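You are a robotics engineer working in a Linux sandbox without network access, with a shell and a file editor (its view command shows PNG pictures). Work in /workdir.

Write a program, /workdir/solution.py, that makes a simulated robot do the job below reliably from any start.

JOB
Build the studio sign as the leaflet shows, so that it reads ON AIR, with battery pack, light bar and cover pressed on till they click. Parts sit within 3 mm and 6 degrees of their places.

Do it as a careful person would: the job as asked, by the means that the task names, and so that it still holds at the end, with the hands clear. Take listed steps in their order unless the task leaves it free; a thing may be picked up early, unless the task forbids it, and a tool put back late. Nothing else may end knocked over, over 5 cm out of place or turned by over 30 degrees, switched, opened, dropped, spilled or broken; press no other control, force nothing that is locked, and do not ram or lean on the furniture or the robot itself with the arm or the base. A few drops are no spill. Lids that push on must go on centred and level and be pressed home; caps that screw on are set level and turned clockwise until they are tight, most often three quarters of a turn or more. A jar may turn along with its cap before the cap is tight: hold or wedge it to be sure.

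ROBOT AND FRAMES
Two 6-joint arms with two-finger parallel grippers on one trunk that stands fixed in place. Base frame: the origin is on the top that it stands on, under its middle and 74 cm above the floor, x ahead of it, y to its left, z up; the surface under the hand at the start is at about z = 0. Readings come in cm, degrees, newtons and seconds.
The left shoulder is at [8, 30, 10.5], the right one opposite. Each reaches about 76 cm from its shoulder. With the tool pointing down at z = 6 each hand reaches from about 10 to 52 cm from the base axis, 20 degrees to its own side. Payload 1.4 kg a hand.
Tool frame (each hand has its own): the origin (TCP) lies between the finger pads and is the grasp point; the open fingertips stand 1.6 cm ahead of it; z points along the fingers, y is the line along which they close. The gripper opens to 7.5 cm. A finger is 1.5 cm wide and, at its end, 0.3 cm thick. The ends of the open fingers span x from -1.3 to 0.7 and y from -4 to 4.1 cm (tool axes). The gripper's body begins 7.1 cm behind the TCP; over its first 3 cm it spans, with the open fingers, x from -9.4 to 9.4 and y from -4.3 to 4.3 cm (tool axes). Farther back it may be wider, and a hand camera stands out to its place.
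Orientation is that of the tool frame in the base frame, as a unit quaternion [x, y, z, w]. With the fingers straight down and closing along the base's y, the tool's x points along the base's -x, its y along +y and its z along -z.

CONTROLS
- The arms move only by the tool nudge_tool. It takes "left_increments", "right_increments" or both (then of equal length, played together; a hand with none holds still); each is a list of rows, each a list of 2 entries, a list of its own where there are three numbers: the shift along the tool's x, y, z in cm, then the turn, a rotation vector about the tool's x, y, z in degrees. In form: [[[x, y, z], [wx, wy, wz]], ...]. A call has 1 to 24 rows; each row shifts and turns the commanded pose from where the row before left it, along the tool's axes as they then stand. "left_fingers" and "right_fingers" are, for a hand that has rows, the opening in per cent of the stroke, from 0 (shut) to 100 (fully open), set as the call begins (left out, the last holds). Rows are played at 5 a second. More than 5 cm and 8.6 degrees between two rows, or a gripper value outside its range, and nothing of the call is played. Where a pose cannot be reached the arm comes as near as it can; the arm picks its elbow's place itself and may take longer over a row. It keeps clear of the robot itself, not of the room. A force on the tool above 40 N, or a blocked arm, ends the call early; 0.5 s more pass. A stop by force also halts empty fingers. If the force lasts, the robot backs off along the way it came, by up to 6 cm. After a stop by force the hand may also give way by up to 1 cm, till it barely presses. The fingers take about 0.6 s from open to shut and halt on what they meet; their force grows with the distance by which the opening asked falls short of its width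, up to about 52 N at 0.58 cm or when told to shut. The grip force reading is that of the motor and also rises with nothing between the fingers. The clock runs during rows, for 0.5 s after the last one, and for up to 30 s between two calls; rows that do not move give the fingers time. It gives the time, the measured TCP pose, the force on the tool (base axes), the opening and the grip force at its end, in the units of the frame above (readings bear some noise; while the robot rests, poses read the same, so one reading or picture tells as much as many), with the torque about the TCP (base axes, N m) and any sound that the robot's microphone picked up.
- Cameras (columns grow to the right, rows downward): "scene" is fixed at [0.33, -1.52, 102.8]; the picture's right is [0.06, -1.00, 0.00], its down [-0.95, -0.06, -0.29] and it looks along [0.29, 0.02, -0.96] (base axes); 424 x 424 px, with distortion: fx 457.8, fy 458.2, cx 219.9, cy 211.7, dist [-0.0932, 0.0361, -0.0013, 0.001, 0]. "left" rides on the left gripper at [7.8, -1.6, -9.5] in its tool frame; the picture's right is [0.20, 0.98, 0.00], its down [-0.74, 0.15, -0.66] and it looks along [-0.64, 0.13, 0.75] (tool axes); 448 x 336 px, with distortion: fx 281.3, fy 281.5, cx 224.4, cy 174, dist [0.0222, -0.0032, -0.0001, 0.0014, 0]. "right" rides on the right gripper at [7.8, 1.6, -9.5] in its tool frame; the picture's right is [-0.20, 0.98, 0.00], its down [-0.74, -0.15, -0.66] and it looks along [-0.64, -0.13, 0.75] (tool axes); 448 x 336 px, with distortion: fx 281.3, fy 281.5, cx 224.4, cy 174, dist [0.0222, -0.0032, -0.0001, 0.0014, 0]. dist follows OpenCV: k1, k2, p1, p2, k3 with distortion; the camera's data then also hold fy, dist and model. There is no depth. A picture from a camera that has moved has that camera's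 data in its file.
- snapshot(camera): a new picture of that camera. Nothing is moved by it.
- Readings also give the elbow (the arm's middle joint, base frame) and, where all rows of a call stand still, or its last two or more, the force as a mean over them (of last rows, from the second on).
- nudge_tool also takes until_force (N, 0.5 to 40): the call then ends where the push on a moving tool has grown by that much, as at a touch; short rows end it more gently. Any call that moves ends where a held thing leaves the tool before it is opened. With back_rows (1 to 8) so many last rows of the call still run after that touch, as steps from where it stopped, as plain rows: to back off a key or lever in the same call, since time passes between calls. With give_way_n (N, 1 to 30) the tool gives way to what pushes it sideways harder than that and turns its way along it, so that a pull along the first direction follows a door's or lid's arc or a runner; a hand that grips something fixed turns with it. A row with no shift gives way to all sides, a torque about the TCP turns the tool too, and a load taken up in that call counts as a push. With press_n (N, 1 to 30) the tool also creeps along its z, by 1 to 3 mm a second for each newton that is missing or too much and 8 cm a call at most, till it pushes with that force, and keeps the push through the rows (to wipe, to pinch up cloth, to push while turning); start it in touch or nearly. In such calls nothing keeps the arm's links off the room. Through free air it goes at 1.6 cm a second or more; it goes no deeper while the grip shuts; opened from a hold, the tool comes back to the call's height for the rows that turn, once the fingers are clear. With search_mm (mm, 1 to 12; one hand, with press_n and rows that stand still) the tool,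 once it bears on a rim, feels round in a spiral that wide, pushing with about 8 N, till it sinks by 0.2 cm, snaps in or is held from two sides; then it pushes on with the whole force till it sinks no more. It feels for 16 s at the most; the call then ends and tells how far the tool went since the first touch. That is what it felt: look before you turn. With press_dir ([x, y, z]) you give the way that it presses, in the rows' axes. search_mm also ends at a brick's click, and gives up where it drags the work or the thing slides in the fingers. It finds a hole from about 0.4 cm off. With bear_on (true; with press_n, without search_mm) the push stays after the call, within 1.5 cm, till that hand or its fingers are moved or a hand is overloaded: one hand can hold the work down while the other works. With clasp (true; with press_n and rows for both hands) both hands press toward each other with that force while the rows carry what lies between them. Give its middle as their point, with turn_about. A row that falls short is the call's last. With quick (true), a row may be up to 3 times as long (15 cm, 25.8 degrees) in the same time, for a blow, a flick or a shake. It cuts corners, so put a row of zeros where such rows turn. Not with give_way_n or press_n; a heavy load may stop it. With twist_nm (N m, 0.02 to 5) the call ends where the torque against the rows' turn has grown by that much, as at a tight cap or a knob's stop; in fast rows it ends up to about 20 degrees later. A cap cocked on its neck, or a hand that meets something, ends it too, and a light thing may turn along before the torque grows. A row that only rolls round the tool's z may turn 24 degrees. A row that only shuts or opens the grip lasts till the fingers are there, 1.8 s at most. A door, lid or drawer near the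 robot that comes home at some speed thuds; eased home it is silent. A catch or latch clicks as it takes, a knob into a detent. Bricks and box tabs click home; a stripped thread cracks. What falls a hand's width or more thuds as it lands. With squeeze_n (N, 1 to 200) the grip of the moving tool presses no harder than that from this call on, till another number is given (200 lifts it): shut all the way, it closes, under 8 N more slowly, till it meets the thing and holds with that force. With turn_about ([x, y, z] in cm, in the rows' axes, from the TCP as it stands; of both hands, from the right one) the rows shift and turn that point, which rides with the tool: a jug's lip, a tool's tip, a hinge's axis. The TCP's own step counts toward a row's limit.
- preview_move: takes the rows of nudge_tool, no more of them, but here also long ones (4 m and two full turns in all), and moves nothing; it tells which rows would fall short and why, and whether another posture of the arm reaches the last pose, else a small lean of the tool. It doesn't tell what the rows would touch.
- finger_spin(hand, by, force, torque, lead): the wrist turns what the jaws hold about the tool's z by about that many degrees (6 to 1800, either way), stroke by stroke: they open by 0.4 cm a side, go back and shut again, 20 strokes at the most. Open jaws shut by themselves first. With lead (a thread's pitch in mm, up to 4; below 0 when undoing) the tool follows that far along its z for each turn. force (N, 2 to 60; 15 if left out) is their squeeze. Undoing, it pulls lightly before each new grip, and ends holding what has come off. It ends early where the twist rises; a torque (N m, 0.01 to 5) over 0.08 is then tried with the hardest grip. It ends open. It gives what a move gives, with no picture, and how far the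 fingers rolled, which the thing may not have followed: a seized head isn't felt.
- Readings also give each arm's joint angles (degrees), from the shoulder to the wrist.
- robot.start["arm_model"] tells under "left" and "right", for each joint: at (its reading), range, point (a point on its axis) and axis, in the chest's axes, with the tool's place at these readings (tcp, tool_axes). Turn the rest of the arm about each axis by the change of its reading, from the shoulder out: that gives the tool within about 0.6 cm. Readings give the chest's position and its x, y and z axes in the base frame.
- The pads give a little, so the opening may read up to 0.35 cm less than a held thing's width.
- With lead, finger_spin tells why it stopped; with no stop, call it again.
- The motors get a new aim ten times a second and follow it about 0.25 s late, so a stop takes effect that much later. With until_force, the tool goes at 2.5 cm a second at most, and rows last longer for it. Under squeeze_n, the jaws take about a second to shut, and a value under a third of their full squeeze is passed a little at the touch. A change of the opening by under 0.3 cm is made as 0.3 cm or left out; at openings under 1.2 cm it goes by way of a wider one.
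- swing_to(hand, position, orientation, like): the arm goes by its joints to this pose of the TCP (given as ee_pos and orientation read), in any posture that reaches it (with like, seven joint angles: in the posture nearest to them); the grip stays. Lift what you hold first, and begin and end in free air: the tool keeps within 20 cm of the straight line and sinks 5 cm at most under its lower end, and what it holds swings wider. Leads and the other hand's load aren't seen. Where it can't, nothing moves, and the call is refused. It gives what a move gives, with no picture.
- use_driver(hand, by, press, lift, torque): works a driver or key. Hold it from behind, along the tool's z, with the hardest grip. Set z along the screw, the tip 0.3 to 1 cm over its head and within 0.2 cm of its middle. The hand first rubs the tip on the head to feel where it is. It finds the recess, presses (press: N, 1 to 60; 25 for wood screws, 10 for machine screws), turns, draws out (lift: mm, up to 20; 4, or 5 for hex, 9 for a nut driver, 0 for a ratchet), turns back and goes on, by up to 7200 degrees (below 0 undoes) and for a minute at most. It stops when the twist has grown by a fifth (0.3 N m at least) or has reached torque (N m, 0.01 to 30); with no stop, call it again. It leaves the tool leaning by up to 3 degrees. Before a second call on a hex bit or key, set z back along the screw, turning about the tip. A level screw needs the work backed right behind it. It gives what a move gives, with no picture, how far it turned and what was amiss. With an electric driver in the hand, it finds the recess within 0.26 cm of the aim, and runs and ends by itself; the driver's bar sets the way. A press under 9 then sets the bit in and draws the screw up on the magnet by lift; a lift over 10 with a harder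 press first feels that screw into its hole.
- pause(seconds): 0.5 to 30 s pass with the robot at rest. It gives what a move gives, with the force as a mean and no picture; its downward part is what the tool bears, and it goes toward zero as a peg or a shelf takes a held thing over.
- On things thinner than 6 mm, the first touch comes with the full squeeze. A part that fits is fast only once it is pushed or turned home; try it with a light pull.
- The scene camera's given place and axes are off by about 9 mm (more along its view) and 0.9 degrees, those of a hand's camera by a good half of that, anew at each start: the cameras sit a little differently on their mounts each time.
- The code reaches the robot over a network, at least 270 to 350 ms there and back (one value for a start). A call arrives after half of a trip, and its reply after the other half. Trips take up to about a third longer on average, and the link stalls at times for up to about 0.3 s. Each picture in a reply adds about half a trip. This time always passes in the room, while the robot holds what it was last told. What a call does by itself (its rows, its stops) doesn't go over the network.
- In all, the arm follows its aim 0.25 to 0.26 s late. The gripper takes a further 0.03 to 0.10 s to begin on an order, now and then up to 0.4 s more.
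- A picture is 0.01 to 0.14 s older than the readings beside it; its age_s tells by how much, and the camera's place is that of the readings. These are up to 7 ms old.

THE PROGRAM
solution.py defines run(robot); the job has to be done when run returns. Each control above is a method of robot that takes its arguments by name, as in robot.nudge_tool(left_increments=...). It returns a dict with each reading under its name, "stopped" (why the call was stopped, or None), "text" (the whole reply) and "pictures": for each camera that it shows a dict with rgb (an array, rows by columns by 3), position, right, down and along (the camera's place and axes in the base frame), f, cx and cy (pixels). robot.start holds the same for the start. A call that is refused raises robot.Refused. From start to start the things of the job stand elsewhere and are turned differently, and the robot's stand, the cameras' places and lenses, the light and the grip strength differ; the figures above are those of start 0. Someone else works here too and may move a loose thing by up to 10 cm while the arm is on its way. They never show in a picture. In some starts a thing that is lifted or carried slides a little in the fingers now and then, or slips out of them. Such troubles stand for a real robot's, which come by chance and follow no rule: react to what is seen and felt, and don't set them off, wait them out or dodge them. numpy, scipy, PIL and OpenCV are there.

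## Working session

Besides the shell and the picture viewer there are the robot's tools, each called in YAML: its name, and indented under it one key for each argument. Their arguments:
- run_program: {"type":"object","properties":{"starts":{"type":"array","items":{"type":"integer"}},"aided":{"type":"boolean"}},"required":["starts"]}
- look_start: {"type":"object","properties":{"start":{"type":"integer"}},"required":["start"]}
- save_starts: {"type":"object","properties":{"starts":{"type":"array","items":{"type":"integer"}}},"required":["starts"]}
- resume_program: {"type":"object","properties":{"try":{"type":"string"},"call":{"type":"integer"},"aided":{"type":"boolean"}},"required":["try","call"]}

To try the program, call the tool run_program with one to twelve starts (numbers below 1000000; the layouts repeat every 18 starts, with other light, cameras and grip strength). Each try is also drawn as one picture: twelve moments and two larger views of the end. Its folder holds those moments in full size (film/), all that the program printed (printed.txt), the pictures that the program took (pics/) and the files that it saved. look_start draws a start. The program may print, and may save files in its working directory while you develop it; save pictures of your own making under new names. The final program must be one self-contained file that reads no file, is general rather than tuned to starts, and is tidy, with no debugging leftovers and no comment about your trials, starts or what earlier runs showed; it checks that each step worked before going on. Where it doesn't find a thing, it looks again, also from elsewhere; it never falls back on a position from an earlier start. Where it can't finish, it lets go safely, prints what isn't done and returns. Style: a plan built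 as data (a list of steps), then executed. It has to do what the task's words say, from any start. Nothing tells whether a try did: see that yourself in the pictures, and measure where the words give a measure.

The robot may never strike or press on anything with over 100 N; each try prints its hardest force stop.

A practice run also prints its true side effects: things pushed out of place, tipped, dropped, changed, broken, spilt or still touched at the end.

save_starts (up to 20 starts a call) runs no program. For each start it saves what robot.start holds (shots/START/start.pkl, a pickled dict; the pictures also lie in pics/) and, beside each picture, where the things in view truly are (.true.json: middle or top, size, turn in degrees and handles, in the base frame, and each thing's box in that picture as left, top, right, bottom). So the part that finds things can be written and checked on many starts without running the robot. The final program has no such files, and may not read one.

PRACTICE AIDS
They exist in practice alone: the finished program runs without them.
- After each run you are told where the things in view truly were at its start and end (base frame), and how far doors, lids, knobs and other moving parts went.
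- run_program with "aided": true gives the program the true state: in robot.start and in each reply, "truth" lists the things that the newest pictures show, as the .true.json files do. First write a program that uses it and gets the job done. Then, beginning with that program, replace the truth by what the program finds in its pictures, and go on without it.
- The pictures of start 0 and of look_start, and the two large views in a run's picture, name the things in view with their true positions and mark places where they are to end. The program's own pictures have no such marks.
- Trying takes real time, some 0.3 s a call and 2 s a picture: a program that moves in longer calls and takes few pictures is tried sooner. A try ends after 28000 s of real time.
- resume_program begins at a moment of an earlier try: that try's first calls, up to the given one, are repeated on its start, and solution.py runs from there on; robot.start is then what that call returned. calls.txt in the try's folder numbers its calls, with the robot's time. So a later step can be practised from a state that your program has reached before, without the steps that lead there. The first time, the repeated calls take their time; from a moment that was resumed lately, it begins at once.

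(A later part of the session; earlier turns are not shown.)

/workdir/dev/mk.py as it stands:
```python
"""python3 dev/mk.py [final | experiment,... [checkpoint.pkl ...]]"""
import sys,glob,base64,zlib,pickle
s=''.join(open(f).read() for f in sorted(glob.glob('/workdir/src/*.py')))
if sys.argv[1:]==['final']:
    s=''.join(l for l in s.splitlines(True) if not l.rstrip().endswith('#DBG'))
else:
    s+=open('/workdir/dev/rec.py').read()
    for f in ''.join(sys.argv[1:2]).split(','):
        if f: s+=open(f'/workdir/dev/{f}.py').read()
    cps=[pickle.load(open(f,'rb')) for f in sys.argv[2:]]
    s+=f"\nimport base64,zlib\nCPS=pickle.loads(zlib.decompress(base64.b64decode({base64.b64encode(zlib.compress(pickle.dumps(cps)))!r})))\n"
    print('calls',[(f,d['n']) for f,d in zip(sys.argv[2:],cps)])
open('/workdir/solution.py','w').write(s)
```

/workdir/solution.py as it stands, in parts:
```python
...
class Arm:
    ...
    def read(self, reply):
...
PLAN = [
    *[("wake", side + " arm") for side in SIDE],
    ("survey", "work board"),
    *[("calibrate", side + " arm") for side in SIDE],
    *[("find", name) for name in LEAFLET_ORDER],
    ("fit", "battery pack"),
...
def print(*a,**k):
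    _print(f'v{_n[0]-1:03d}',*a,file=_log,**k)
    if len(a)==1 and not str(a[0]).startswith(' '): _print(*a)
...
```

```bash
cd /workdir; cat /tmp/m1.txt | tail -2; cat src/a_kin.py src/b_shapes.py; sed -n '1,84p;122,210p' src/c_models.py
```

```text
start 4 t 601 calls 208 pics 54 cpu 22 |pac rsea2 s1 |bar rhan14 rhan12 s6 |O lhan16 lhan10 s3 |N lset10 lset8 lsea3 s2 |R rset9 rset8 rsea3 s2 |I lsea6 s3 |A lset8 lset7 rsea2 s1 |pan rsea4 s3 |cov rsea4 s3 |cov 
import collections
import contextlib
import copy
import math

import cv2
import numpy as np
from scipy import ndimage
from scipy.spatial import ConvexHull
from scipy.spatial.distance import cdist
from scipy.spatial.transform import Rotation

# ---------------------------------------------------------------- geometry (cm, degrees)

X, Y, Z = np.eye(3)


def unit(v):
    v = np.asarray(v, float)
    return v / np.linalg.norm(v)


def rot(axis, degrees):
    return cv2.Rodrigues(unit(axis) * math.radians(degrees))[0]


def rotvec(R):
    """Rotation vector of a matrix, in degrees."""
    return np.degrees(Rotation.from_matrix(R).as_rotvec())


def from_rotvec(w):
    return cv2.Rodrigues(np.radians(np.asarray(w, float)))[0]


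def pose(R=None, p=(0, 0, 0)):
    T = np.eye(4)
    if R is not None:
        T[:3, :3] = R
    T[:3, 3] = p
    return T


def shift(x, y=None, z=None):
    return pose(None, x if y is None else (x, y, z))


def inv(T):
    return pose(T[:3, :3].T, -T[:3, :3].T @ T[:3, 3])


def apply(T, points):
    return np.asarray(points, float) @ T[:3, :3].T + T[:3, 3]


def turn_at(R, point):
    return pose(R, point - R @ point)


def twist(step, pivot):
    """The motion (base frame) that shifts by step[:3] and turns by step[3:] about pivot."""
    return shift(step[:3]) @ turn_at(from_rotvec(step[3:]), np.asarray(pivot, float))


def untwist(motion, pivot):
    return np.append(apply(motion, pivot) - pivot, rotvec(motion[:3, :3]))


def gap(A, B):
    """Distance and angle between two poses."""
    c = (np.trace(A[:3, :3].T @ B[:3, :3]) - 1) / 2
    return np.linalg.norm(A[:3, 3] - B[:3, 3]), math.degrees(math.acos(min(1, max(-1, c))))


def blend(A, B, s):
    return pose(A[:3, :3] @ from_rotvec(s * rotvec(A[:3, :3].T @ B[:3, :3])), A[:3, 3] + s * (B[:3, 3] - A[:3, 3]))


def lattice(*axes):
    return np.stack(np.meshgrid(*axes, indexing="ij"), -1).reshape(-1, len(axes))


def tool_axes(along, closing):
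    """Tool orientation from the direction of the fingers and the line along which they close."""
    z = unit(along)
    y = unit(closing - z * np.dot(closing, z))
    return np.column_stack([np.cross(y, z), y, z])


# ---------------------------------------------------------------- arm kinematics

DOWN = np.diag([-1.0, 1.0, -1.0])
SIDE = {"left": 1, "right": -1}
FOOT_X, FOOT_Y, SHOULDER_OUT, SHOULDER_Z = 6.0, 30.0, 2.0, 10.5
UPPER_ARM, FOREARM, FOREARM_BEND = 26.4, math.hypot(24.5, 6.0), math.atan2(6.0, 24.5)
WRIST_LINK, WRIST_TO_TCP = 7.4, np.array([4.4, 0.0, 16.63])
JOINT_LOW = np.array([-100, -55, 32, -80, 12, -118.0])
JOINT_HIGH = np.array([125, 100, 150, 88, 168, 118.0])


def spins(axis, radians):
    """Rotation matrices about one of the axes 0, 1, 2."""
    R = np.zeros(np.shape(radians) + (3, 3))
    i, j = (axis + 1) % 3, (axis + 2) % 3
    R[..., axis, axis] = 1
    R[..., i, i] = R[..., j, j] = np.cos(radians)
    R[..., j, i] = np.sin(radians)
    R[..., i, j] = -R[..., j, i]
    return R


def forward(side, q):
    """TCP poses for rows of six joint angles, and the chain: shoulder, elbow, wrist pitch, wrist, wrist motor."""
    s = SIDE[side]
    q = np.radians(np.moveaxis(np.asarray(q, float), -1, 0))
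    Rz = spins(2, -s * q[0])
    shoulder = np.array([FOOT_X, s * FOOT_Y, SHOULDER_Z]) + SHOULDER_OUT * Rz[..., 0]
    elbow = shoulder + UPPER_ARM * (Rz @ spins(1, q[1]))[..., 2]
    pitch = elbow + FOREARM * (Rz @ spins(1, q[1] + q[2] - np.pi / 2 - FOREARM_BEND))[..., 0]
    Rp = Rz @ spins(1, q[1] + q[2] + q[3] - np.pi)
    wrist = pitch - WRIST_LINK * Rp[..., 2]
    T = np.zeros(q[0].shape + (4, 4))
    T[..., :3, :3] = Rp @ spins(0, s * (q[4] - np.pi / 2)) @ spins(2, s * q[5]) @ DOWN
    T[..., :3, 3] = wrist + T[..., :3, :3] @ WRIST_TO_TCP
    T[..., 3, 3] = 1
    return T, np.stack([shoulder, elbow, pitch, wrist, wrist + 5 * Rp[..., 0]], -2)


def inverse(side, T):
    """Elbow-up joint angles for TCP poses; NaN where the arm is too short."""
    s = SIDE[side]
    R = T[..., :3, :3]
    w = T[..., :3, 3] - R @ WRIST_TO_TCP - (FOOT_X, s * FOOT_Y, SHOULDER_Z)
    heading = np.arctan2(w[..., 1], w[..., 0])
    M = spins(2, -heading) @ R @ DOWN
    pitch = np.arctan2(M[..., 0, 2], M[..., 2, 2])
    r = np.hypot(w[..., 0], w[..., 1]) + WRIST_LINK * np.sin(pitch) - SHOULDER_OUT
    h = w[..., 2] + WRIST_LINK * np.cos(pitch)
    cosine = (r * r + h * h - UPPER_ARM ** 2 - FOREARM ** 2) / (2 * UPPER_ARM * FOREARM)
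    bend = np.arccos(np.where(np.abs(cosine) < 1, cosine, np.nan))
    lift = np.arctan2(r, h) - np.arctan2(FOREARM * np.sin(bend), UPPER_ARM + FOREARM * cosine)
    elbow = bend + FOREARM_BEND
    return np.degrees(np.stack([-s * heading, lift, elbow, pitch + np.pi - lift - elbow,
                                np.pi / 2 - s * np.arcsin(np.clip(M[..., 1, 2], -1, 1)),
                                s * np.arctan2(M[..., 1, 0], M[..., 1, 1])], -1))


def wrist_radius(q):
    """How far out from the first joint's axis the wrist is."""
    lift, forearm, pitch = np.radians(np.moveaxis(np.cumsum(q[..., 1:4], -1), -1, 0))
    return SHOULDER_OUT + UPPER_ARM * np.sin(lift) + FOREARM * np.sin(forearm - FOREARM_BEND) + WRIST_LINK * np.sin(pitch)


def leeway(q):
    """Degrees left to the nearest limit of the postures that are used; negative beyond."""
    return np.nan_to_num(np.minimum(np.minimum(q - JOINT_LOW, JOINT_HIGH - q).min(-1), 3 * (wrist_radius(q) - 9)), nan=-99)


def joint_jacobian(side, q):
    """Shift and turn of the TCP for one degree of each joint."""
    T = forward(side, np.vstack([q, q + 0.01 * np.eye(6)]))[0]
    return np.column_stack([untwist(A @ inv(T[0]), T[0, :3, 3]) for A in T[1:]]) / 0.01


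# ---------------------------------------------------------------- solid models

def rect(x0, x1, y0, y1):
    return [(x0, y0), (x1, y0), (x1, y1), (x0, y1)]


def centred(x, y, wide, deep):
    return rect(x - wide / 2, x + wide / 2, y - deep / 2, y + deep / 2)


def oval(x, y, rx, ry, start=0, stop=360, n=16):
    angles = np.radians(np.linspace(start, stop, n, endpoint=abs(stop - start) < 360))
    return list(zip(x + rx * np.cos(angles), y + ry * np.sin(angles)))


class Prism:
    """An outline (first ring) with holes (further rings), drawn out along its own z."""

    def __init__(self, rings, z0, z1, frame=None, rims=(0, 1), uprights=True):
        self.z = (z0, z1)
        self.frame = np.eye(4) if frame is None else frame
        self.rims, self.uprights = rims, uprights
        self.rings = []
        for i, ring in enumerate(rings):
            ring = np.array(ring, float)
            anticlockwise = cv2.contourArea(ring.astype(np.float32), True) > 0
            self.rings.append(ring if anticlockwise == (i == 0) else ring[::-1])
        self.a = np.vstack(self.rings)
        self.e = np.vstack([np.roll(r, -1, 0) - r for r in self.rings])
        self.low = np.append(self.a.min(0), z0)
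        self.high = np.append(self.a.max(0), z1)

    def edges(self):
        """Every edge as start, end and the normals of the two faces that meet there."""
        found = []
        for ring in self.rings:
            after = np.roll(ring, -1, 0)
            normals = [unit((b[1] - a[1], a[0] - b[0], 0)) for a, b in zip(ring, after)]
            for i, (a, b) in enumerate(zip(ring, after)):
                found += [((*a, self.z[k]), (*b, self.z[k]), normals[i], Z * (2 * k - 1)) for k in self.rims]
                if self.uprights:
                    found.append(((*a, self.z[0]), (*a, self.z[1]), normals[i], normals[i - 1]))
        found = np.array(found, float).reshape(-1, 4, 3) @ self.frame[:3, :3].T
        found[:, :2] += self.frame[:3, 3]
        return found

    def cuts(self, starts, ends):
        """Which of the segments (body frame) pass through the solid."""
        back = inv(self.frame)
        p = apply(back, starts)
        d = apply(back, ends) - p
        d = np.where(np.abs(d) < 1e-9, 1e-9, d)
        ta, tb = (self.low - p) / d, (self.high - p) / d
        t0 = np.maximum(np.minimum(ta, tb).max(1), 0)
        t1 = np.minimum(np.maximum(ta, tb).min(1), 1)
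        hit = t0 < t1
        if hit.any():
            p, d, t0, t1 = p[hit, :2, None], d[hit, :2, None], t0[hit, None], t1[hit, None]
            wx, wy = self.a[:, 0] - p[:, 0], self.a[:, 1] - p[:, 1]
            det = d[:, 0] * self.e[:, 1] - d[:, 1] * self.e[:, 0] + 1e-15
            t = (wx * self.e[:, 1] - wy * self.e[:, 0]) / det
            s = (wx * d[:, 1] - wy * d[:, 0]) / det
            crossed = (s >= 0) & (s < 1)
            inside = (crossed & (t < t0 + 1e-6)).sum(1) % 2 == 1
            hit[hit] = inside | (crossed & (t >= t0 + 1e-6) & (t < t1 - 1e-6)).any(1)
        return hit


def block(x0, x1, y0, y1, z0, z1, **options):
    return Prism([rect(x0, x1, y0, y1)], z0, z1, **options)


class Shape:
    """A rigid thing made of prisms, with points sampled along its edges."""

    def __init__(self, prisms, step, marks=(), counts=None):
        self.prisms = prisms
        edges = np.vstack([p.edges() for p in list(prisms) + list(marks)])
        span = edges[:, 1] - edges[:, 0]
        length = np.linalg.norm(span, axis=1)
        self.counts = np.maximum(1, np.round(length / step)).astype(int) if counts is None else counts
        which = np.repeat(np.arange(len(edges)), self.counts)
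        along = np.concatenate([(np.arange(n) + 0.5) / n for n in self.counts])
        self.points = edges[which, 0] + along[:, None] * span[which]
        self.tangents = (span / length[:, None])[which]
        self.face_a, self.face_b = edges[which, 2], edges[which, 3]
        self.sharp = (self.face_a * self.face_b).sum(1) < 0.8
        self.edge = which
        self.low, self.high = edges[:, :2].min((0, 1)), edges[:, :2].max((0, 1))
        self.corners = np.array([(x, y, z) for x in (self.low[0], self.high[0])
                                 for y in (self.low[1], self.high[1]) for z in (self.low[2], self.high[2])])

    def cuts(self, starts, ends):
        hit = np.zeros(len(starts), bool)
        for prism in self.prisms:
            hit |= prism.cuts(starts, ends)
        return hit

    def hides(self, T, points, eye):
        """Which of the points (base frame) this shape, standing at T, hides from the eye."""
        back = inv(T)
        points, eye = apply(back, points), apply(back, eye)
        ray = eye - points
        starts = points + 0.06 * ray / np.linalg.norm(ray, axis=1, keepdims=True)
        return self.cuts(starts, np.broadcast_to(eye, starts.shape))


# ---------------------------------------------------------------- the work board (its middle is the origin of the site)

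BOARD_HALF, BOARD_TOP = (14.5, 35.0), 0.6
PLINTH_X, PLINTH_HALF, PLINTH_TOP, SLOT_FLOOR = -6.35, (5.15, 13.0), 3.2, 2.2
LETTER_X, PANEL_X, BAR_X, BATTERY_X = -10.125, -8.32, -6.715, -3.425
LETTER_Y = {"O": 8.7, "N": 4.9, "A": -1.1, "I": -4.9, "R": -8.7}
POST_TOP, PIN_Y, PIN_TOP = 10.82, 12.12, 11.62
SLOTS = ([centred(LETTER_X, y, 1.29, 3.39) for y in LETTER_Y.values()]
         + [centred(PANEL_X, 0, 0.52, 22.85), centred(BAR_X, 0, 1.52, 20.13), centred(BATTERY_X, 0, 3.33, 2.73)])
SOCKETS, SOCKET_TOP = ((-8.5, 22), (-8.5, 31), (0, 22), (0, 31), (8.5, 26.5)), 1.49


def site_shape():
    rim = centred(PLINTH_X, 0, 2 * PLINTH_HALF[0], 2 * PLINTH_HALF[1])
    prisms = [Prism([rim] + SLOTS, SLOT_FLOOR, PLINTH_TOP), Prism([rim], BOARD_TOP, SLOT_FLOOR, rims=()),
              Prism([centred(0, 0, 2 * BOARD_HALF[0], 2 * BOARD_HALF[1])], 0, BOARD_TOP)]
    for s in (-1, 1):
        prisms.append(Prism([centred(PANEL_X, s * 12.11, 1.52, 1.38)], PLINTH_TOP, POST_TOP))
        prisms += [Prism([centred(PANEL_X + dx, s * 11.12, 0.5, 0.6)], PLINTH_TOP, POST_TOP) for dx in (-0.51, 0.51)]
        prisms.append(Prism([oval(PANEL_X, s * PIN_Y, 0.34, 0.34, n=12)], POST_TOP, PIN_TOP, rims=(1,)))
    prisms += [Prism([centred(x, y, 2.42, 4.62), centred(x, y, 1.38, 3.48)], BOARD_TOP, SOCKET_TOP) for x, y in SOCKETS]
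    return Shape(prisms, 0.6)


SITE = site_shape()


# ---------------------------------------------------------------- the parts (origin: middle of the underside; x: length)

UPRIGHT, HALF_TURN = pose(rot(X, 90)), pose(rot(Z, 180))
FINGERTIP = np.array([-0.15, 0, 1.6])


class Grasp:
    """A way to hold a part: the tool's pose in the part's frame, the width between the pads and a cost."""

    def __init__(self, tip, along, closing, width, cost):
        self.T = pose(tool_axes(along, closing), tip) @ shift(-FINGERTIP)
        self.width, self.cost = width, cost

    def between_pads(self, hold):
        """The nearest pose of the part in the tool frame that the shut pads allow."""
        return inv(self.T @ twist(untwist(inv(hold @ self.T), FINGERTIP) * (1, 0, 1, 0, 1, 0), FINGERTIP))


def fan(middle, depth, along, closing, width, cost, tilts=range(-45, 46, 15)):
    """Grasps that lean about their closing line, the fingertips reaching depth beyond middle."""
    found = []
    for sign in (-1, 1):
        for tilt in tilts:
            leaning = rot(sign * closing, tilt) @ along
            tip = np.array(middle, float) + depth * leaning - 0.6 * abs(math.sin(math.radians(tilt))) * along * (depth == 0)
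            found.append(Grasp(tip, leaning, sign * closing, width, cost + ((tilt + 10) / 50) ** 2))
    return found


PAINTS = WHITE, GREEN, BLACK, RED = range(4)
ALL_SIDES = (Z, X, -X, Y, -Y, -Z)


def filling(shape, grain):
    """A lattice of points inside a shape."""
    points = lattice(*[np.linspace(a + 0.1, b - 0.1, math.ceil((b - a) / grain)) for a, b in zip(shape.low, shape.high)])
    return points[shape.cuts(points, points + 1e-3)]


def resting(shape, centre, up):
    """The pose in which a shape comes to rest on a level top with about that side up, its centre over the origin."""
    faces, down = ConvexHull(shape.points).equations, -up
    heights = -faces[:, :3] @ centre - faces[:, 3]
    for _ in range(3):
        face = (heights / np.maximum(faces[:, :3] @ down, 1e-6)).argmin()
        down = faces[face, :3]
    return pose(tool_axes(-down, np.roll(up, 1)).T, heights[face] * Z) @ shift(-centre)


class Part:
    """A part of the sign: its model, how it may be held, where it belongs and where it is."""

    def __init__(self, name, shape, colour, sides, seat, entry, grasps, reversible=True, clicks=False):
        self.name, self.shape, self.colour, self.grasps, self.clicks = name, shape, colour, grasps, clicks
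        self.long, self.on_pins = shape.high[0] > 5, entry == PIN_TOP
    c, s = np.array(oval(0, 0, 1, 1, n=n)).T
    return list(zip(rx * np.sign(c) * np.abs(c) ** power, (low + high + (high - low) * np.sign(s) * np.abs(s) ** power) / 2))


def serif(height, side):
    return oval(0.72 * side, height, 0.36, 0.36, -90 * side, 180 - 90 * side, 5)


GLYPHS = {
    "O": [squarish(1.62, 1.05, 5.77, 0.74, 28), squarish(0.87, 1.76, 5.04, 0.68, 20)],
    "N": [[(-1.63, 1.15), (-0.87, 1.15), (-0.87, 4.34), (0.79, 1.15), (1.63, 1.15), (1.63, 5.77), (0.87, 5.77),
           (0.87, 2.6), (-0.78, 5.77), (-1.63, 5.77)]],
    "A": [[(-1.63, 1.15), (-0.85, 1.15), (-0.61, 2.04), (0.61, 2.04), (0.85, 1.15), (1.63, 1.15), (0.39, 5.77),
           (-0.39, 5.77)], [(-0.39, 2.82), (0.39, 2.82), (0, 4.39)]],
    "I": [serif(1.5, 1) + [(0.38, 1.86), (0.38, 5.04)] + serif(5.4, 1)
          + serif(5.4, -1) + [(-0.38, 5.04), (-0.38, 1.86)] + serif(1.5, -1)],
    "R": [[(-1.63, 1.15), (-0.88, 1.15), (-0.88, 2.91), (-0.22, 2.91), (0.79, 1.15), (1.65, 1.15), (0.6, 2.99)]
          + oval(0.16, 4.34, 1.36, 1.43, -54, 90, 9) + [(-1.63, 5.77)],
          [(-0.88, 3.67)] + oval(0.09, 4.36, 0.68, 0.69, -90, 90, 7) + [(-0.88, 5.05)]]}
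GLYPH_WAISTS = {"O": (3.4, 3.25), "N": (3.4, 3.25), "R": (4.2, 3.2), "I": (5.0, 2.15)}


def letter(name):
    shape = Shape([Prism(GLYPHS[name], -0.56, 0.56, UPRIGHT), block(-1.65, 1.65, -0.6, 0.6, 0, 1.15)], 0.25)
    grasps = fan((0, 0, 4.5), 1.4, -Z, Y, 1.15, 0, range(-60, 61, 15)) + fan((0, 0, 1.4), 0.2, Z, Y, 1.15, 2, (-30, 0, 30))
    for s in (-1, 1):
        grasps += fan((0, 0, 0.8), 0.1, s * X, Y, 1.15, 1) + fan((0, 0, 3.4), 0.4, s * X, Y, 1.15, 2)
        grasps += fan((0, 0.35 * s, 0.6), 0, s * Y, X, 3.3, 0.5)
        grasps += fan((-1.1 * (name == "N"), 0.35 * s, 2.9), 0, s * Y, Z, 5.8, 4, (-30, -15, 0, 15, 30))
    if name in GLYPH_WAISTS:
        height, width = GLYPH_WAISTS[name]
        grasps += fan((0, 0, height), 0.8, -Z, X, width, 2, range(-60, 61, 15))
        for s in (-1, 1):
            grasps += fan((0, 0.35 * s, height), 0, s * Y, X, width, 2, (-30, -15, 0, 15, 30))
    else:
        grasps += fan((0, 0, 0.25), 0, -Z, X, 3.3, 3)
    sides = {"O": (Z, X, Y), "A": (Z, X, Y), "I": (Z, X, Y, -Z), "N": ALL_SIDES, "R": ALL_SIDES[:5]}[name]
    return Part("letter " + name, shape, WHITE, sides, (LETTER_X, LETTER_Y[name], SLOT_FLOOR), PLINTH_TOP, grasps,
                reversible=name not in "NR")


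def mark(ring, z):
    return Prism([ring], z - 0.01, z, rims=(1,), uprights=False)


def battery_pack():
    shape = Shape([block(-1.3, 1.3, -1.6, 1.6, 0.25, 2.8), block(-1.1, 1.1, -1.4, 1.4, 0, 0.25, rims=(0,), uprights=False)],
                  0.25, [block(-1.3, 1.3, -1.6, 1.6, 0, 1.75, rims=(1,), uprights=False)])
    axes = ((X, 2.6), (Y, 3.2), (Z, 2.8))
    grasps = [grasp for along, _ in axes for s in (-1, 1) for closing, width in axes if closing is not along
              for grasp in fan((0, 0, 1.55), 0, s * along, closing, width, 0, range(-60, 61, 15))]
    part = Part("battery pack", shape, GREEN, (Z, X, Y, -Z), (BATTERY_X, 0, SLOT_FLOOR), PLINTH_TOP, grasps, clicks=True)
    part.paint[part.body[:, 2] < 1.75] = BLACK
    return part


LAMP_PITCH = 1.6


def light_bar():
    lamps = [mark(centred(x, 0, 0.55, 0.55), 2.2) for x in np.arange(-5.5, 6) * LAMP_PITCH]
    shape = Shape([block(-10, 10, -0.7, 0.7, 0, 2.2)], 0.4, lamps)
    grasps = []
    for x in (-6, -3, 0, 3, 6):
        grasps += fan((x, 0, 1.3), 0, -Z, Y, 1.4, abs(x) / 2) + fan((x, 0, 1.1), 0, Z, Y, 1.4, abs(x) / 2, (-30, 0, 30))
        for s in (-1, 1):
            grasps += fan((x, 0.45 * s, 1.1), 0, s * Y, Z, 2.2, abs(x) / 6)
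    part = Part("light bar", shape, WHITE, (Z, Y), (BAR_X, 0, SLOT_FLOOR), PLINTH_TOP, grasps, clicks=True)
    part.lamps = lattice(np.arange(-56, 57) * LAMP_PITCH / 8, np.arange(-5, 6) * 0.15, [2.2]).reshape(-1, 11, 3)
    return part


def red_panel():
    grasps = [grasp for x in (-6, -3, 0, 3, 6) for grasp in fan((x, 0, 6.2), 0, -Z, Y, 0.4, abs(x) / 3, range(-60, 61, 15))]
    shape = Shape([block(-11.35, 11.35, -0.2, 0.2, 0, 8.5)], 0.4)
    return Part("red panel", shape, RED, (Z, Y), (PANEL_X, 0, SLOT_FLOOR), POST_TOP, grasps)


def sign_cover():
    shape = Shape([block(-13, 13, -2.7, 2.7, 0, 0.9)], 0.4, [mark(oval(s * PIN_Y, 0, 0.42, 0.42, n=10), 0.9) for s in (-1, 1)])
    grasps = [grasp for x in (-6, -3, 0, 3, 6) for along in (-Z, Z) for reach, cost in ((0.8, 0), (0.25, 2))
              for grasp in fan((x, 0, 0.45) + reach * along, 0, along, Y, 5.4, cost + abs(x) / 2)]
    return Part("cover", shape, BLACK, (Z, Y), (PANEL_X, 0, POST_TOP), PIN_TOP, grasps, clicks=True)
```

```bash
cd /workdir; sed -n '1,139p;174,262p' src/g_arm.py; cat src/h_world.py
```

```text
# ---------------------------------------------------------------- arms

class Trouble(Exception):
    """Something did not go as planned; the step may be tried again."""


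BACKLASH = np.array([0.175, 0.1, 0.05, 0.07, 0.14, 0.05])


class Calibration:
    """A Kalman filter over where the robot stands on the site and how far each joint is off its reading.

    Its state: the stand (x, y, turn), then for each arm six lasting offsets and six that fade as the arm moves.
    """

    LASTING = {"left": slice(3, 9), "right": slice(15, 21)}
    FADING = {"left": slice(9, 15), "right": slice(21, 27)}
    WANDER, FADE_TRAVEL = 0.3, 35.0
    MODEL_ERROR = np.diag([0.01, 0.01, 0.01, 0.03, 0.03, 0.03]) ** 2

    def __init__(self, stand):
        self.stand = stand
        self.state = np.zeros(27)
        self.covariance = np.diag([1.2, 1.2, 1.0] + ([1.6, 1.0, 1.0, 2.7, 2.5, 2.7] + [self.WANDER] * 6) * 2) ** 2

    def forget(self, side):
        self.covariance[self.LASTING[side], self.LASTING[side]] += np.eye(6)

    def base(self):
        return shift(*self.state[:2], 0) @ pose(rot(Z, self.state[2])) @ self.stand

    def offsets(self, side):
        return self.state[self.LASTING[side]] + self.state[self.FADING[side]]

    def forward(self, side, q):
        T, chain = forward(side, q + self.offsets(side))
        return self.base() @ T, apply(self.base(), chain)

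    def inverse(self, side, T):
        return inverse(side, inv(self.base()) @ T) - self.offsets(side)

    def moved(self, side, change):
        keep = np.ones(27)
        keep[self.FADING[side]] = math.exp(-np.linalg.norm(change * JOINT_LEVER) / self.FADE_TRAVEL)
        self.state *= keep
        self.covariance = self.covariance * np.outer(keep, keep) + np.diag((1 - keep ** 2) * self.WANDER ** 2)
        self.covariance[self.FADING[side], self.FADING[side]] += np.diag(np.minimum(np.abs(change), BACKLASH) ** 2 / 4)

    def jacobian(self, side, q, pivot):
        """The hand's twist about pivot for a change of the state."""
        J = np.zeros((6, 27))
        J[:2, :2] = np.eye(2)
        J[:, 2] = np.append(np.radians(np.cross(Z, pivot - (*self.state[:2], 0))), Z)
        T = self.forward(side, np.vstack([q, q + 0.01 * np.eye(6)]))[0]
        J[:, self.LASTING[side]] = J[:, self.FADING[side]] = np.column_stack(
            [untwist(A @ inv(T[0]), pivot) for A in T[1:]]) / 0.01
        return J

    def uncertainty(self, side, q, pivot):
        J = self.jacobian(side, q, pivot)
        return J @ self.covariance @ J.T + self.MODEL_ERROR

    def learn(self, side, q, pivot, H, g):
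        """Takes in normal equations for the hand's twist about pivot."""
        J = self.jacobian(side, q, pivot)
        expected = H + H @ self.uncertainty(side, q, pivot) @ H + 1e-3 * np.eye(6)
        self.covariance = self.covariance * np.clip(g @ np.linalg.solve(expected, g) / 15, 1, 6)
        soften = np.linalg.inv(np.eye(6) + H @ self.MODEL_ERROR)
        self.covariance = np.linalg.inv(np.linalg.inv(self.covariance) + J.T @ soften @ H @ J)
        self.state += self.covariance @ J.T @ soften @ g


STILL = [[0, 0, 0], [0, 0, 0]]
JOINT_STIFFNESS = np.array([1.4, 1.4, 1.4, 0.175, 0.175, 0.175])
JOINT_JITTER = np.array([0.08, 0.25, 0.2, 0.14, 0.14, 0.14])
FOLDED, STRETCHED = np.array([-80.0, -18, 96, 78, 90, 0]), np.array([-90.0, 36, 40, 80, 90, 0])
LEAN_ANGLES = np.arange(-9, 9.1, 0.25)
LEANS = np.array([pose(rot(X, angle)) for angle in LEAN_ANGLES])


def friction_band(q):
    return np.array([0.36, max(0.5, 0.031 * wrist_radius(q)), 1.0, 0.74, 0.76, 0.68])


class Arm:
    """One arm. Its joints stick until the command leads them by a certain band, so every move adds that lead."""

    def __init__(self, robot, side, calibration):
        self.robot, self.side, self.calibration = robot, side, calibration
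        self.mount, self.rest = nominal_mount(side), FOLDED
        self.part, self.hold, self.grasp, self.hitch, self.pressed = None, None, None, None, None
        self.lead, self.heading, self.bias = np.zeros((3, 6))
        self.q = np.delete(robot.start[side + "_joint angles"], 2)
        self.read(robot.start)

    def is_parked(self):
        return np.abs(self.q - self.rest).max() < 5

    def band(self):
        return friction_band(self.q) + BACKLASH

    def drag(self, T):
        """The joints' friction (N) against lowering the tool from a pose."""
        above, below = self.joints(np.array([T, shift(0, 0, -0.1) @ T]))
        return 1000 * np.radians(np.abs(above - below)) @ (friction_band(above) * JOINT_STIFFNESS)

    def note(self, motors):
        """Takes in the motors' angles; the links follow them with some play."""
        q = np.clip(self.q, motors - BACKLASH, motors + BACKLASH)
        self.calibration.moved(self.side, q - self.q)
        self.lead = self.lead - (q - self.q)
        self.q = q

    def read(self, reply):
        self.reply = reply
        q = np.delete(reply[self.side + "_joint angles"], 2)
        T = pose(Rotation.from_quat(reply[self.side + "_orientation"]).as_matrix(), reply[self.side + "_ee_pos"])
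        weight = np.array([4, 4, 4, 0.5, 0.5, 0.5])
        A = weight[:, None] * joint_jacobian(self.side, q)
        miss = weight * untwist(T @ inv(forward(self.side, q)[0]), T[:3, 3])
        self.note(q + np.linalg.solve(A.T @ A + np.eye(6), A.T @ miss))
        self.opening = reply[self.side + "_opening"]

    def pose(self):
        return self.calibration.forward(self.side, self.q)[0]

    def joints(self, T):
        return self.calibration.inverse(self.side, T)

    def tool_for(self, place, part=None, hold=None):
        """The tool pose that has a part (the held one, if none is given) at a place.

        A tall part leans about its lower edge as far as it must to keep the joints off their limits.
        """
        part, hold = (self.part, self.hold) if part is None else (part, hold)
        if not part.tall:
            return place @ inv(hold)

    def follow(self, postures, touching=False, bias=None):
        """Takes the joints through the postures; a bias makes the tool bear on what it touches.

        In free air, whatever lead remains is known to be the band.
        """
        aims, before, band = [], self.q + self.bias * (bias is not None), self.band()
        self.bias = np.zeros(6) if bias is None else bias
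        for q in np.array(postures) + self.bias:
            self.heading = np.where(np.abs(q - before) > 0.01, np.sign(q - before), self.heading)
            aims.append(q + self.heading * band)
            before = q
        done = self.command(aims + aims[-1:])
        if not touching and bias is None:
            self.lead = self.heading * self.band()
        return done

    def sweep(self, corners, speed):
        """Runs along a path in joint space, starting and ending gently."""
        line = np.vstack([self.q] + [joint_line(a, b, 0.5) for a, b in zip([self.q] + corners[1:], corners[1:])])
        T = forward(self.side, line)[0]
        cost = [max(d / speed, a / (2.1 * speed), 1e-6) for d, a in (gap(A, B) for A, B in zip(T, T[1:]))]
        clock = np.append(0, np.cumsum(cost))
        n = math.ceil(clock[-1] + 2.5)
        pace = np.minimum(np.minimum(np.arange(1, n + 1) / 2, np.arange(n, 0, -1) / 3.5), 1)
        ticks = np.cumsum(pace) / pace.sum() * clock[-1]
        return self.follow(np.column_stack([np.interp(ticks, clock, joint) for joint in line.T]))

    def slide(self, *goals, step=0.7, start=None, **options):
        """Takes the tool along straight lines."""
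        tools = [self.pose() if start is None else start]
        for goal in goals:
            distance, angle = gap(tools[-1], goal)
            n = max(1, math.ceil(max(distance / step, angle / (4 * step))))
            tools += [blend(tools[-1], goal, (i + 1) / n) for i in range(n)]
        postures = self.joints(np.array(tools[1:]))
        if leeway(postures).min() < -2:
            raise Trouble("a straight move is out of reach")
        if not self.follow(postures, **options):
            raise Trouble(f"the {self.side} arm was stopped: {self.hitch}")

    def settle(self, goal, points, tolerance, tries=5):
        """Brings points (tool frame) to where the goal pose has them, moving as few joints as will do."""
        for attempt in range(tries + 1):
            T = self.calibration.forward(self.side, np.vstack([self.q, self.q + 0.01 * np.eye(6)]))[0]
            places = np.array([apply(A, points).ravel() for A in T])
            miss = apply(goal, points).ravel() - places[0]
            error = np.linalg.norm(miss.reshape(-1, 3), axis=1).max()
            if error < tolerance or attempt == tries:
                return error
            J = (places[1:] - places[0]).T / 0.01
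            options = []
            for used in lattice(*[(0, 1)] * 6)[1:]:
                change = np.linalg.lstsq(J * used, miss, rcond=None)[0] * used
                jitter = JOINT_JITTER * used * np.where(change * self.heading > 0, 0.6, 1)
                options.append((((miss - J @ change) ** 2).sum() + ((J * jitter) ** 2).sum() + change @ change / 3000, change))
            self.follow([self.q + min(options, key=lambda option: option[0])[1]])

    def jacobian(self, point):
        return self.calibration.jacobian(self.side, self.q, apply(self.pose(), point))[:, Calibration.LASTING[self.side]]

    def bias_for(self, point, force):
        """The lead of the joints' command that makes a point (tool frame) bear with a force (N)."""
        return np.degrees(np.array(force) @ self.jacobian(point)[:3] / 100) / JOINT_STIFFNESS

    def give(self, point):
        """The matrix that turns a force (N) at a point (tool frame) into how far the joints let it yield."""
        return self.jacobian(point)[:3] @ self.bias_for(point, np.eye(3)).T

    def push(self, point, forces):
        """Bears on what the tool touches at a point (tool frame) with each of the forces (N) in turn."""
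        yielding = np.linalg.solve(self.jacobian(point), np.append(unit(np.sum(forces, 0)), (0, 0, 0)))
        self.heading = np.zeros(6)
        leads = self.bias_for(point, forces) + np.clip(2 * yielding, -1, 1) * self.band()
        return self.command(np.clip(self.q + leads, JOINT_LOW - 2, JOINT_HIGH + 2))

    def relax(self):
        self.heading = np.zeros(6)
        self.command([self.q + self.lead / 2, self.q])

    def fingers(self, opening):
        self.nudge([STILL], **{self.side + "_fingers": float(np.clip(100 * opening / STROKE, 0, 100))})

    def boxes(self, q=None):
        """The arm as obstacles."""
        T, chain = self.calibration.forward(self.side, self.q if q is None else q)
        return gripper_boxes(T, self.mount, self.opening) + link_boxes(chain)


# ---------------------------------------------------------------- the work space and travel through it

BOARD = box((-BOARD_HALF[0], -BOARD_HALF[1], -1), (*BOARD_HALF, BOARD_TOP))
PLINTH = box((PLINTH_X - PLINTH_HALF[0], -PLINTH_HALF[1], 0), (PLINTH_X + PLINTH_HALF[0], PLINTH_HALF[1], PLINTH_TOP))
PANEL_CLIPS, COVER_RESTS = shift(0, -18.3, BOARD_TOP), shift(0, -29.5, 1.4)
HOLDERS = ([box((-0.76, -0.99, 0), (0.76, 0.99, POST_TOP), shift(PANEL_X, s * 11.81, 0)) for s in (-1, 1)]
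           + [box((-0.34, -0.34, 0), (0.34, 0.34, PIN_TOP), shift(PANEL_X, s * PIN_Y, 0)) for s in (-1, 1)]
           + [box((-1.21, -2.31, BOARD_TOP), (1.21, 2.31, SOCKET_TOP), shift(x, y, 0)) for x, y in SOCKETS]
           + [box((x - 0.9, -1.3, 0), (x + 0.9, 1.3, 2), PANEL_CLIPS) for x in (-7.5, 7.5)]
           + [box((x - 0.6, -3.1, -0.8), (x + 0.6, 3.1, 0), COVER_RESTS) for x in (-9, 9)])
LEAFLET, LEAFLET_HALF = pose(rot(Y, 27), (16, 0, 0)), 21
NEIGHBOURS = [box((36, -150, 0), (50, 150, 100)), box((7.3, 37.2, 0), (17.8, 120, 6.5)), box((7.3, 46.5, 0), (18, 120, 8)),
              box((14, 52, 0), (40, 120, 28)), box((17.5, 36.8, 0), (20.2, 120, 3.2)), box((-16, -62, 0), (14, -38, 15))]
FEET = [box((-5.5, -5.5, 0), (5.5, 5.5, 1)), box((-4, -4, 0), (4, 4, 6))] + [
    box((2, y - 10.5, 0), (10, y + 10.5, 1)) for y in (-FOOT_Y, FOOT_Y)]
MAST = box((-2.5, -2.5, 0), (2.5, 2.5, 120))
ABOVE_LOOSE_THINGS = 8.0


class World:
    """The arms, the parts and all that stands in the way, in the frame of the site."""

    def __init__(self, robot, parts):
        self.calibration = Calibration(np.eye(4))
        self.arms = {side: Arm(robot, side, self.calibration) for side in SIDE}
        self.parts = {part.name: part for part in parts}
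        self.surroundings = []
        self.failures, self.fancy, self.chance = 0, np.zeros(3), np.random.default_rng(0)

    def think_again(self, failures):
        """After a failure other directions come into favour, so that the same thing is not simply tried again."""
        self.failures = min(failures, 3)
        self.fancy = self.failures * unit(self.chance.normal(size=3))

    def disfavour(self, directions):
        return np.linalg.norm(self.fancy) - directions @ self.fancy

    def other(self, arm):
        return self.arms["left" if arm.side == "right" else "right"]

    def free_arms(self):
        return [arm for arm in self.arms.values() if arm.part is None]

    def on_bench(self, point):
        """Tells whether a point lies on the stretch of the table between the robot and the wall."""
        return apply(inv(self.calibration.base()), point)[0] > 0 and point[0] < 32 and abs(point[1]) < 58

    def holder(self, part):
        return next((arm for arm in self.arms.values() if arm.part is part), None)

    def standing(self, skip=()):
        """The parts whose places are known and that no hand holds."""
        return [part for part in self.parts.values() if part.pose is not None and not self.holder(part) and part not in skip]

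    def obstacles(self, skip=()):
        base = self.calibration.base()
        return ([BOARD, PLINTH] + HOLDERS + self.surroundings + [(base @ T, half) for T, half in FEET + [MAST]]
                + [(part.pose @ T, half) for part in self.standing(skip) for T, half in part.boxes])

    def rooted(self, arm):
        """What an arm leaves in the way even when it is parked, with the berth that the robot gives it."""
        return grown(arm.boxes(arm.rest)[7:10], 1.2)

    def berth(self):
        """How much farther than from all else a hand must stay from the other arm's wrist, or the robot stops itself."""
        return 2.2 + 0.5 * self.failures

    def balls(self, arm, postures, opening, load=None):
        """Centres and radii of the balls that fill the hand, its load (balls in the tool frame) and the arm."""
        T, chain = self.calibration.forward(arm.side, postures)
        hand = gripper_balls(arm.mount, opening)
        hand = hand if load is None else np.vstack([hand, load])
        links, radii = link_balls(chain)
        centres = hand[:, :3] @ T[:, :3, :3].transpose(0, 2, 1) + T[:, None, :3, 3]
        return np.concatenate([centres, links], 1), np.append(hand[:, 3], radii), T

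    def own_clearance(self, arm, centres, radii):
        """The gap between a hand and its own arm's foot and upper arm."""
        hand, upper = centres[:, :-11], centres[:, -11:-8]
        foot = apply(self.calibration.base(), [(FOOT_X, SIDE[arm.side] * FOOT_Y, z) for z in (3, 9)])
        own = np.concatenate([upper, np.broadcast_to(foot, (len(centres), 2, 3))], 1)
        return (np.linalg.norm(hand[:, :, None] - own[:, None], axis=3) - radii[:-11, None] - 6).min((1, 2))

    def room(self, arm, postures, opening, obstacles, load=None):
        centres, radii, _ = self.balls(arm, postures, opening, load)
        return np.minimum(clearance(centres, radii, obstacles, 6), self.own_clearance(arm, centres, radii))

    def margin(self, arm, q):
        spread = self.calibration.uncertainty(arm.side, q, self.calibration.forward(arm.side, q)[0][:3, 3])
        return 1.3 + 1.3 * math.sqrt(np.linalg.eigvalsh(spread[:3, :3])[-1])

    def load(self, arm):
        if arm.part is None:
            return None
        return carried(arm.hold, arm.part.balls)

    def route(self, arm, goal):
        """A path that keeps its distance and, but for its ends, stays above the loose things; None if there is none."""
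        other = self.other(arm)
        rival, load = other.boxes(), self.load(arm)
        if self.room(arm, goal[None], arm.opening, self.obstacles() + rival[7:], load)[0] < -0.3:
            return None
        obstacles = self.obstacles() + rival + grown(rival[-1:], self.berth())
        if other.part is not None:
            obstacles += [(other.pose() @ other.hold @ T, half) for T, half in other.part.boxes]
        margin = self.margin(arm, goal)

        def measure(postures):
            centres, radii, T = self.balls(arm, postures, arm.opening, load)
            room = np.min([clearance(centres, radii, obstacles, margin + 1.1), self.own_clearance(arm, centres, radii),
                           clearance(centres[:, -1:], radii[-1:] + self.berth(), rival, margin + 1.1, -math.inf)], 0)
            return room, (centres[..., 2] - radii).min(1), T[:, :3, 3]

        ends = np.array([arm.q, goal])
        end_room, end_low, end_place = measure(ends)

        def is_free(postures, extra=0):
            room, low, place = measure(postures)
            away = np.linalg.norm((postures[:, None] - ends) * JOINT_LEVER, axis=2)
            aside = np.linalg.norm((place[:, None] - end_place)[..., :2], axis=2)
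            return ((leeway(postures) >= min(2, leeway(ends).min() - 1))
                    & (room >= np.minimum(margin + extra, (end_room - 0.15 + 0.15 * away).min(1)))
                    & (low >= np.minimum(ABOVE_LOOSE_THINGS, (end_low - 1.5 + 0.7 * aside).min(1))))

        path = find_path(arm.q, goal, is_free)
        return path if path is None or load is None else taut(path, lambda postures: is_free(postures, 1))

    def way(self, arm, goal, make_way=2):
        """A path to a posture, or None. The arms make way for each other if they must, so many times at most."""
        if leeway(goal) < -2:
            return None
        other = self.other(arm)
        may_move = make_way and not other.is_parked()
        centres, radii, _ = self.balls(arm, goal[None], arm.opening, self.load(arm))
        crowded = may_move and clearance(centres, radii, other.boxes(), table=-math.inf)[0] < 4
        path = None if crowded else self.route(arm, goal)
        if path is None and may_move:
            self.travel(other, other.rest, make_way - 1)
            path = self.route(arm, goal)
        return path

    def go_along(self, arm, path):
        if not arm.sweep(path, 3.4 if arm.part is None else 2.6):
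            raise Trouble(f"the {arm.side} arm was stopped on its way: {arm.hitch}")

    def travel(self, arm, goal, make_way=2):
        path = self.way(arm, goal, make_way)
        if path is None:
            raise Trouble(f"no free way for the {arm.side} arm")
        self.go_along(arm, path)

    def park(self):
        for arm in self.arms.values():
            if not arm.is_parked():
                self.travel(arm, arm.rest)
```

```bash
cd /workdir; python3 - <<'E'
s=open('src/a_kin.py').read()
if not s.startswith('"""'):
    s='''"""Builds the studio sign: battery pack, light bar, the letters ON AIR, red panel and cover, as the leaflet shows.

The steps are listed in PLAN, at the end of this file. Everything is reckoned in the frame of the work board. Models of
the board and the parts are matched to the edges in the cameras' pictures; that finds the parts, shows how they sit in
the hand and corrects the arms' readings. A planner picks hand and grasp, and sets a part down or hands it over where one
grasp will not do. The parts are felt into their openings, and count as home once they click or are seen to be there.
"""
'''+s
    open('src/a_kin.py','w').write(s)
E
python3 dev/mk.py final; cat > dev/lint.py <<'E'
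import ast,re,collections
src=open('/workdir/solution.py').read();t=ast.parse(src)
names=collections.Counter(re.findall(r'[A-Za-z_]\w*',src))
defs=set()
for n in ast.walk(t):
    if isinstance(n,(ast.FunctionDef,ast.ClassDef)): defs.add(n.name)
    if isinstance(n,ast.Name) and isinstance(n.ctx,ast.Store): defs.add(n.id)
    if isinstance(n,ast.Attribute) and isinstance(n.ctx,ast.Store): defs.add(n.attr)
    if isinstance(n,ast.alias): defs.add((n.asname or n.name))
print('once:',sorted(d for d in defs if names[d]==1))
for f in ast.walk(t):
    if isinstance(f,ast.FunctionDef):
        st={n.id for n in ast.walk(f) if isinstance(n,ast.Name) and isinstance(n.ctx,ast.Store)}|{a.arg for a in f.args.args}
        ld={n.id for n in ast.walk(f) if isinstance(n,ast.Name) and isinstance(n.ctx,ast.Load)}
        u=st-ld-{'_','self'}
        if u: print(f.name,u)
sa={n.attr for n in ast.walk(t) if isinstance(n,ast.Attribute) and isinstance(n.ctx,ast.Store)}-{n.attr for n in ast.walk(t) if isinstance(n,ast.Attribute) and isinstance(n.ctx,ast.Load)}
print('attrs never read',sa)
L=src.split('\n');print(len(L),'lines; longest',sorted((len(l) for l in L),reverse=True)[:12],'over 130:',sum(len(l)>130 for l in L))
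print([l for l in L if 'print(' in l]);print([l for l in L if '#' in l and not l.startswith('# ---')])
print(re.findall(r'truth|open\(|pickle|DBG',src))
E
python3 dev/lint.py
```

```text
once: []
hand_gap {'part'}
confirm {'rest'}
attrs never read {'edge'}
2866 lines; longest [138, 136, 135, 134, 132, 131, 131, 129, 129, 129, 129, 129] over 130: 7
['                print(f"{action} {name}: {trouble}")', '    print("Not done: " + ", ".join(undone) if undone else "The sign is built.")']
[]
[]
```

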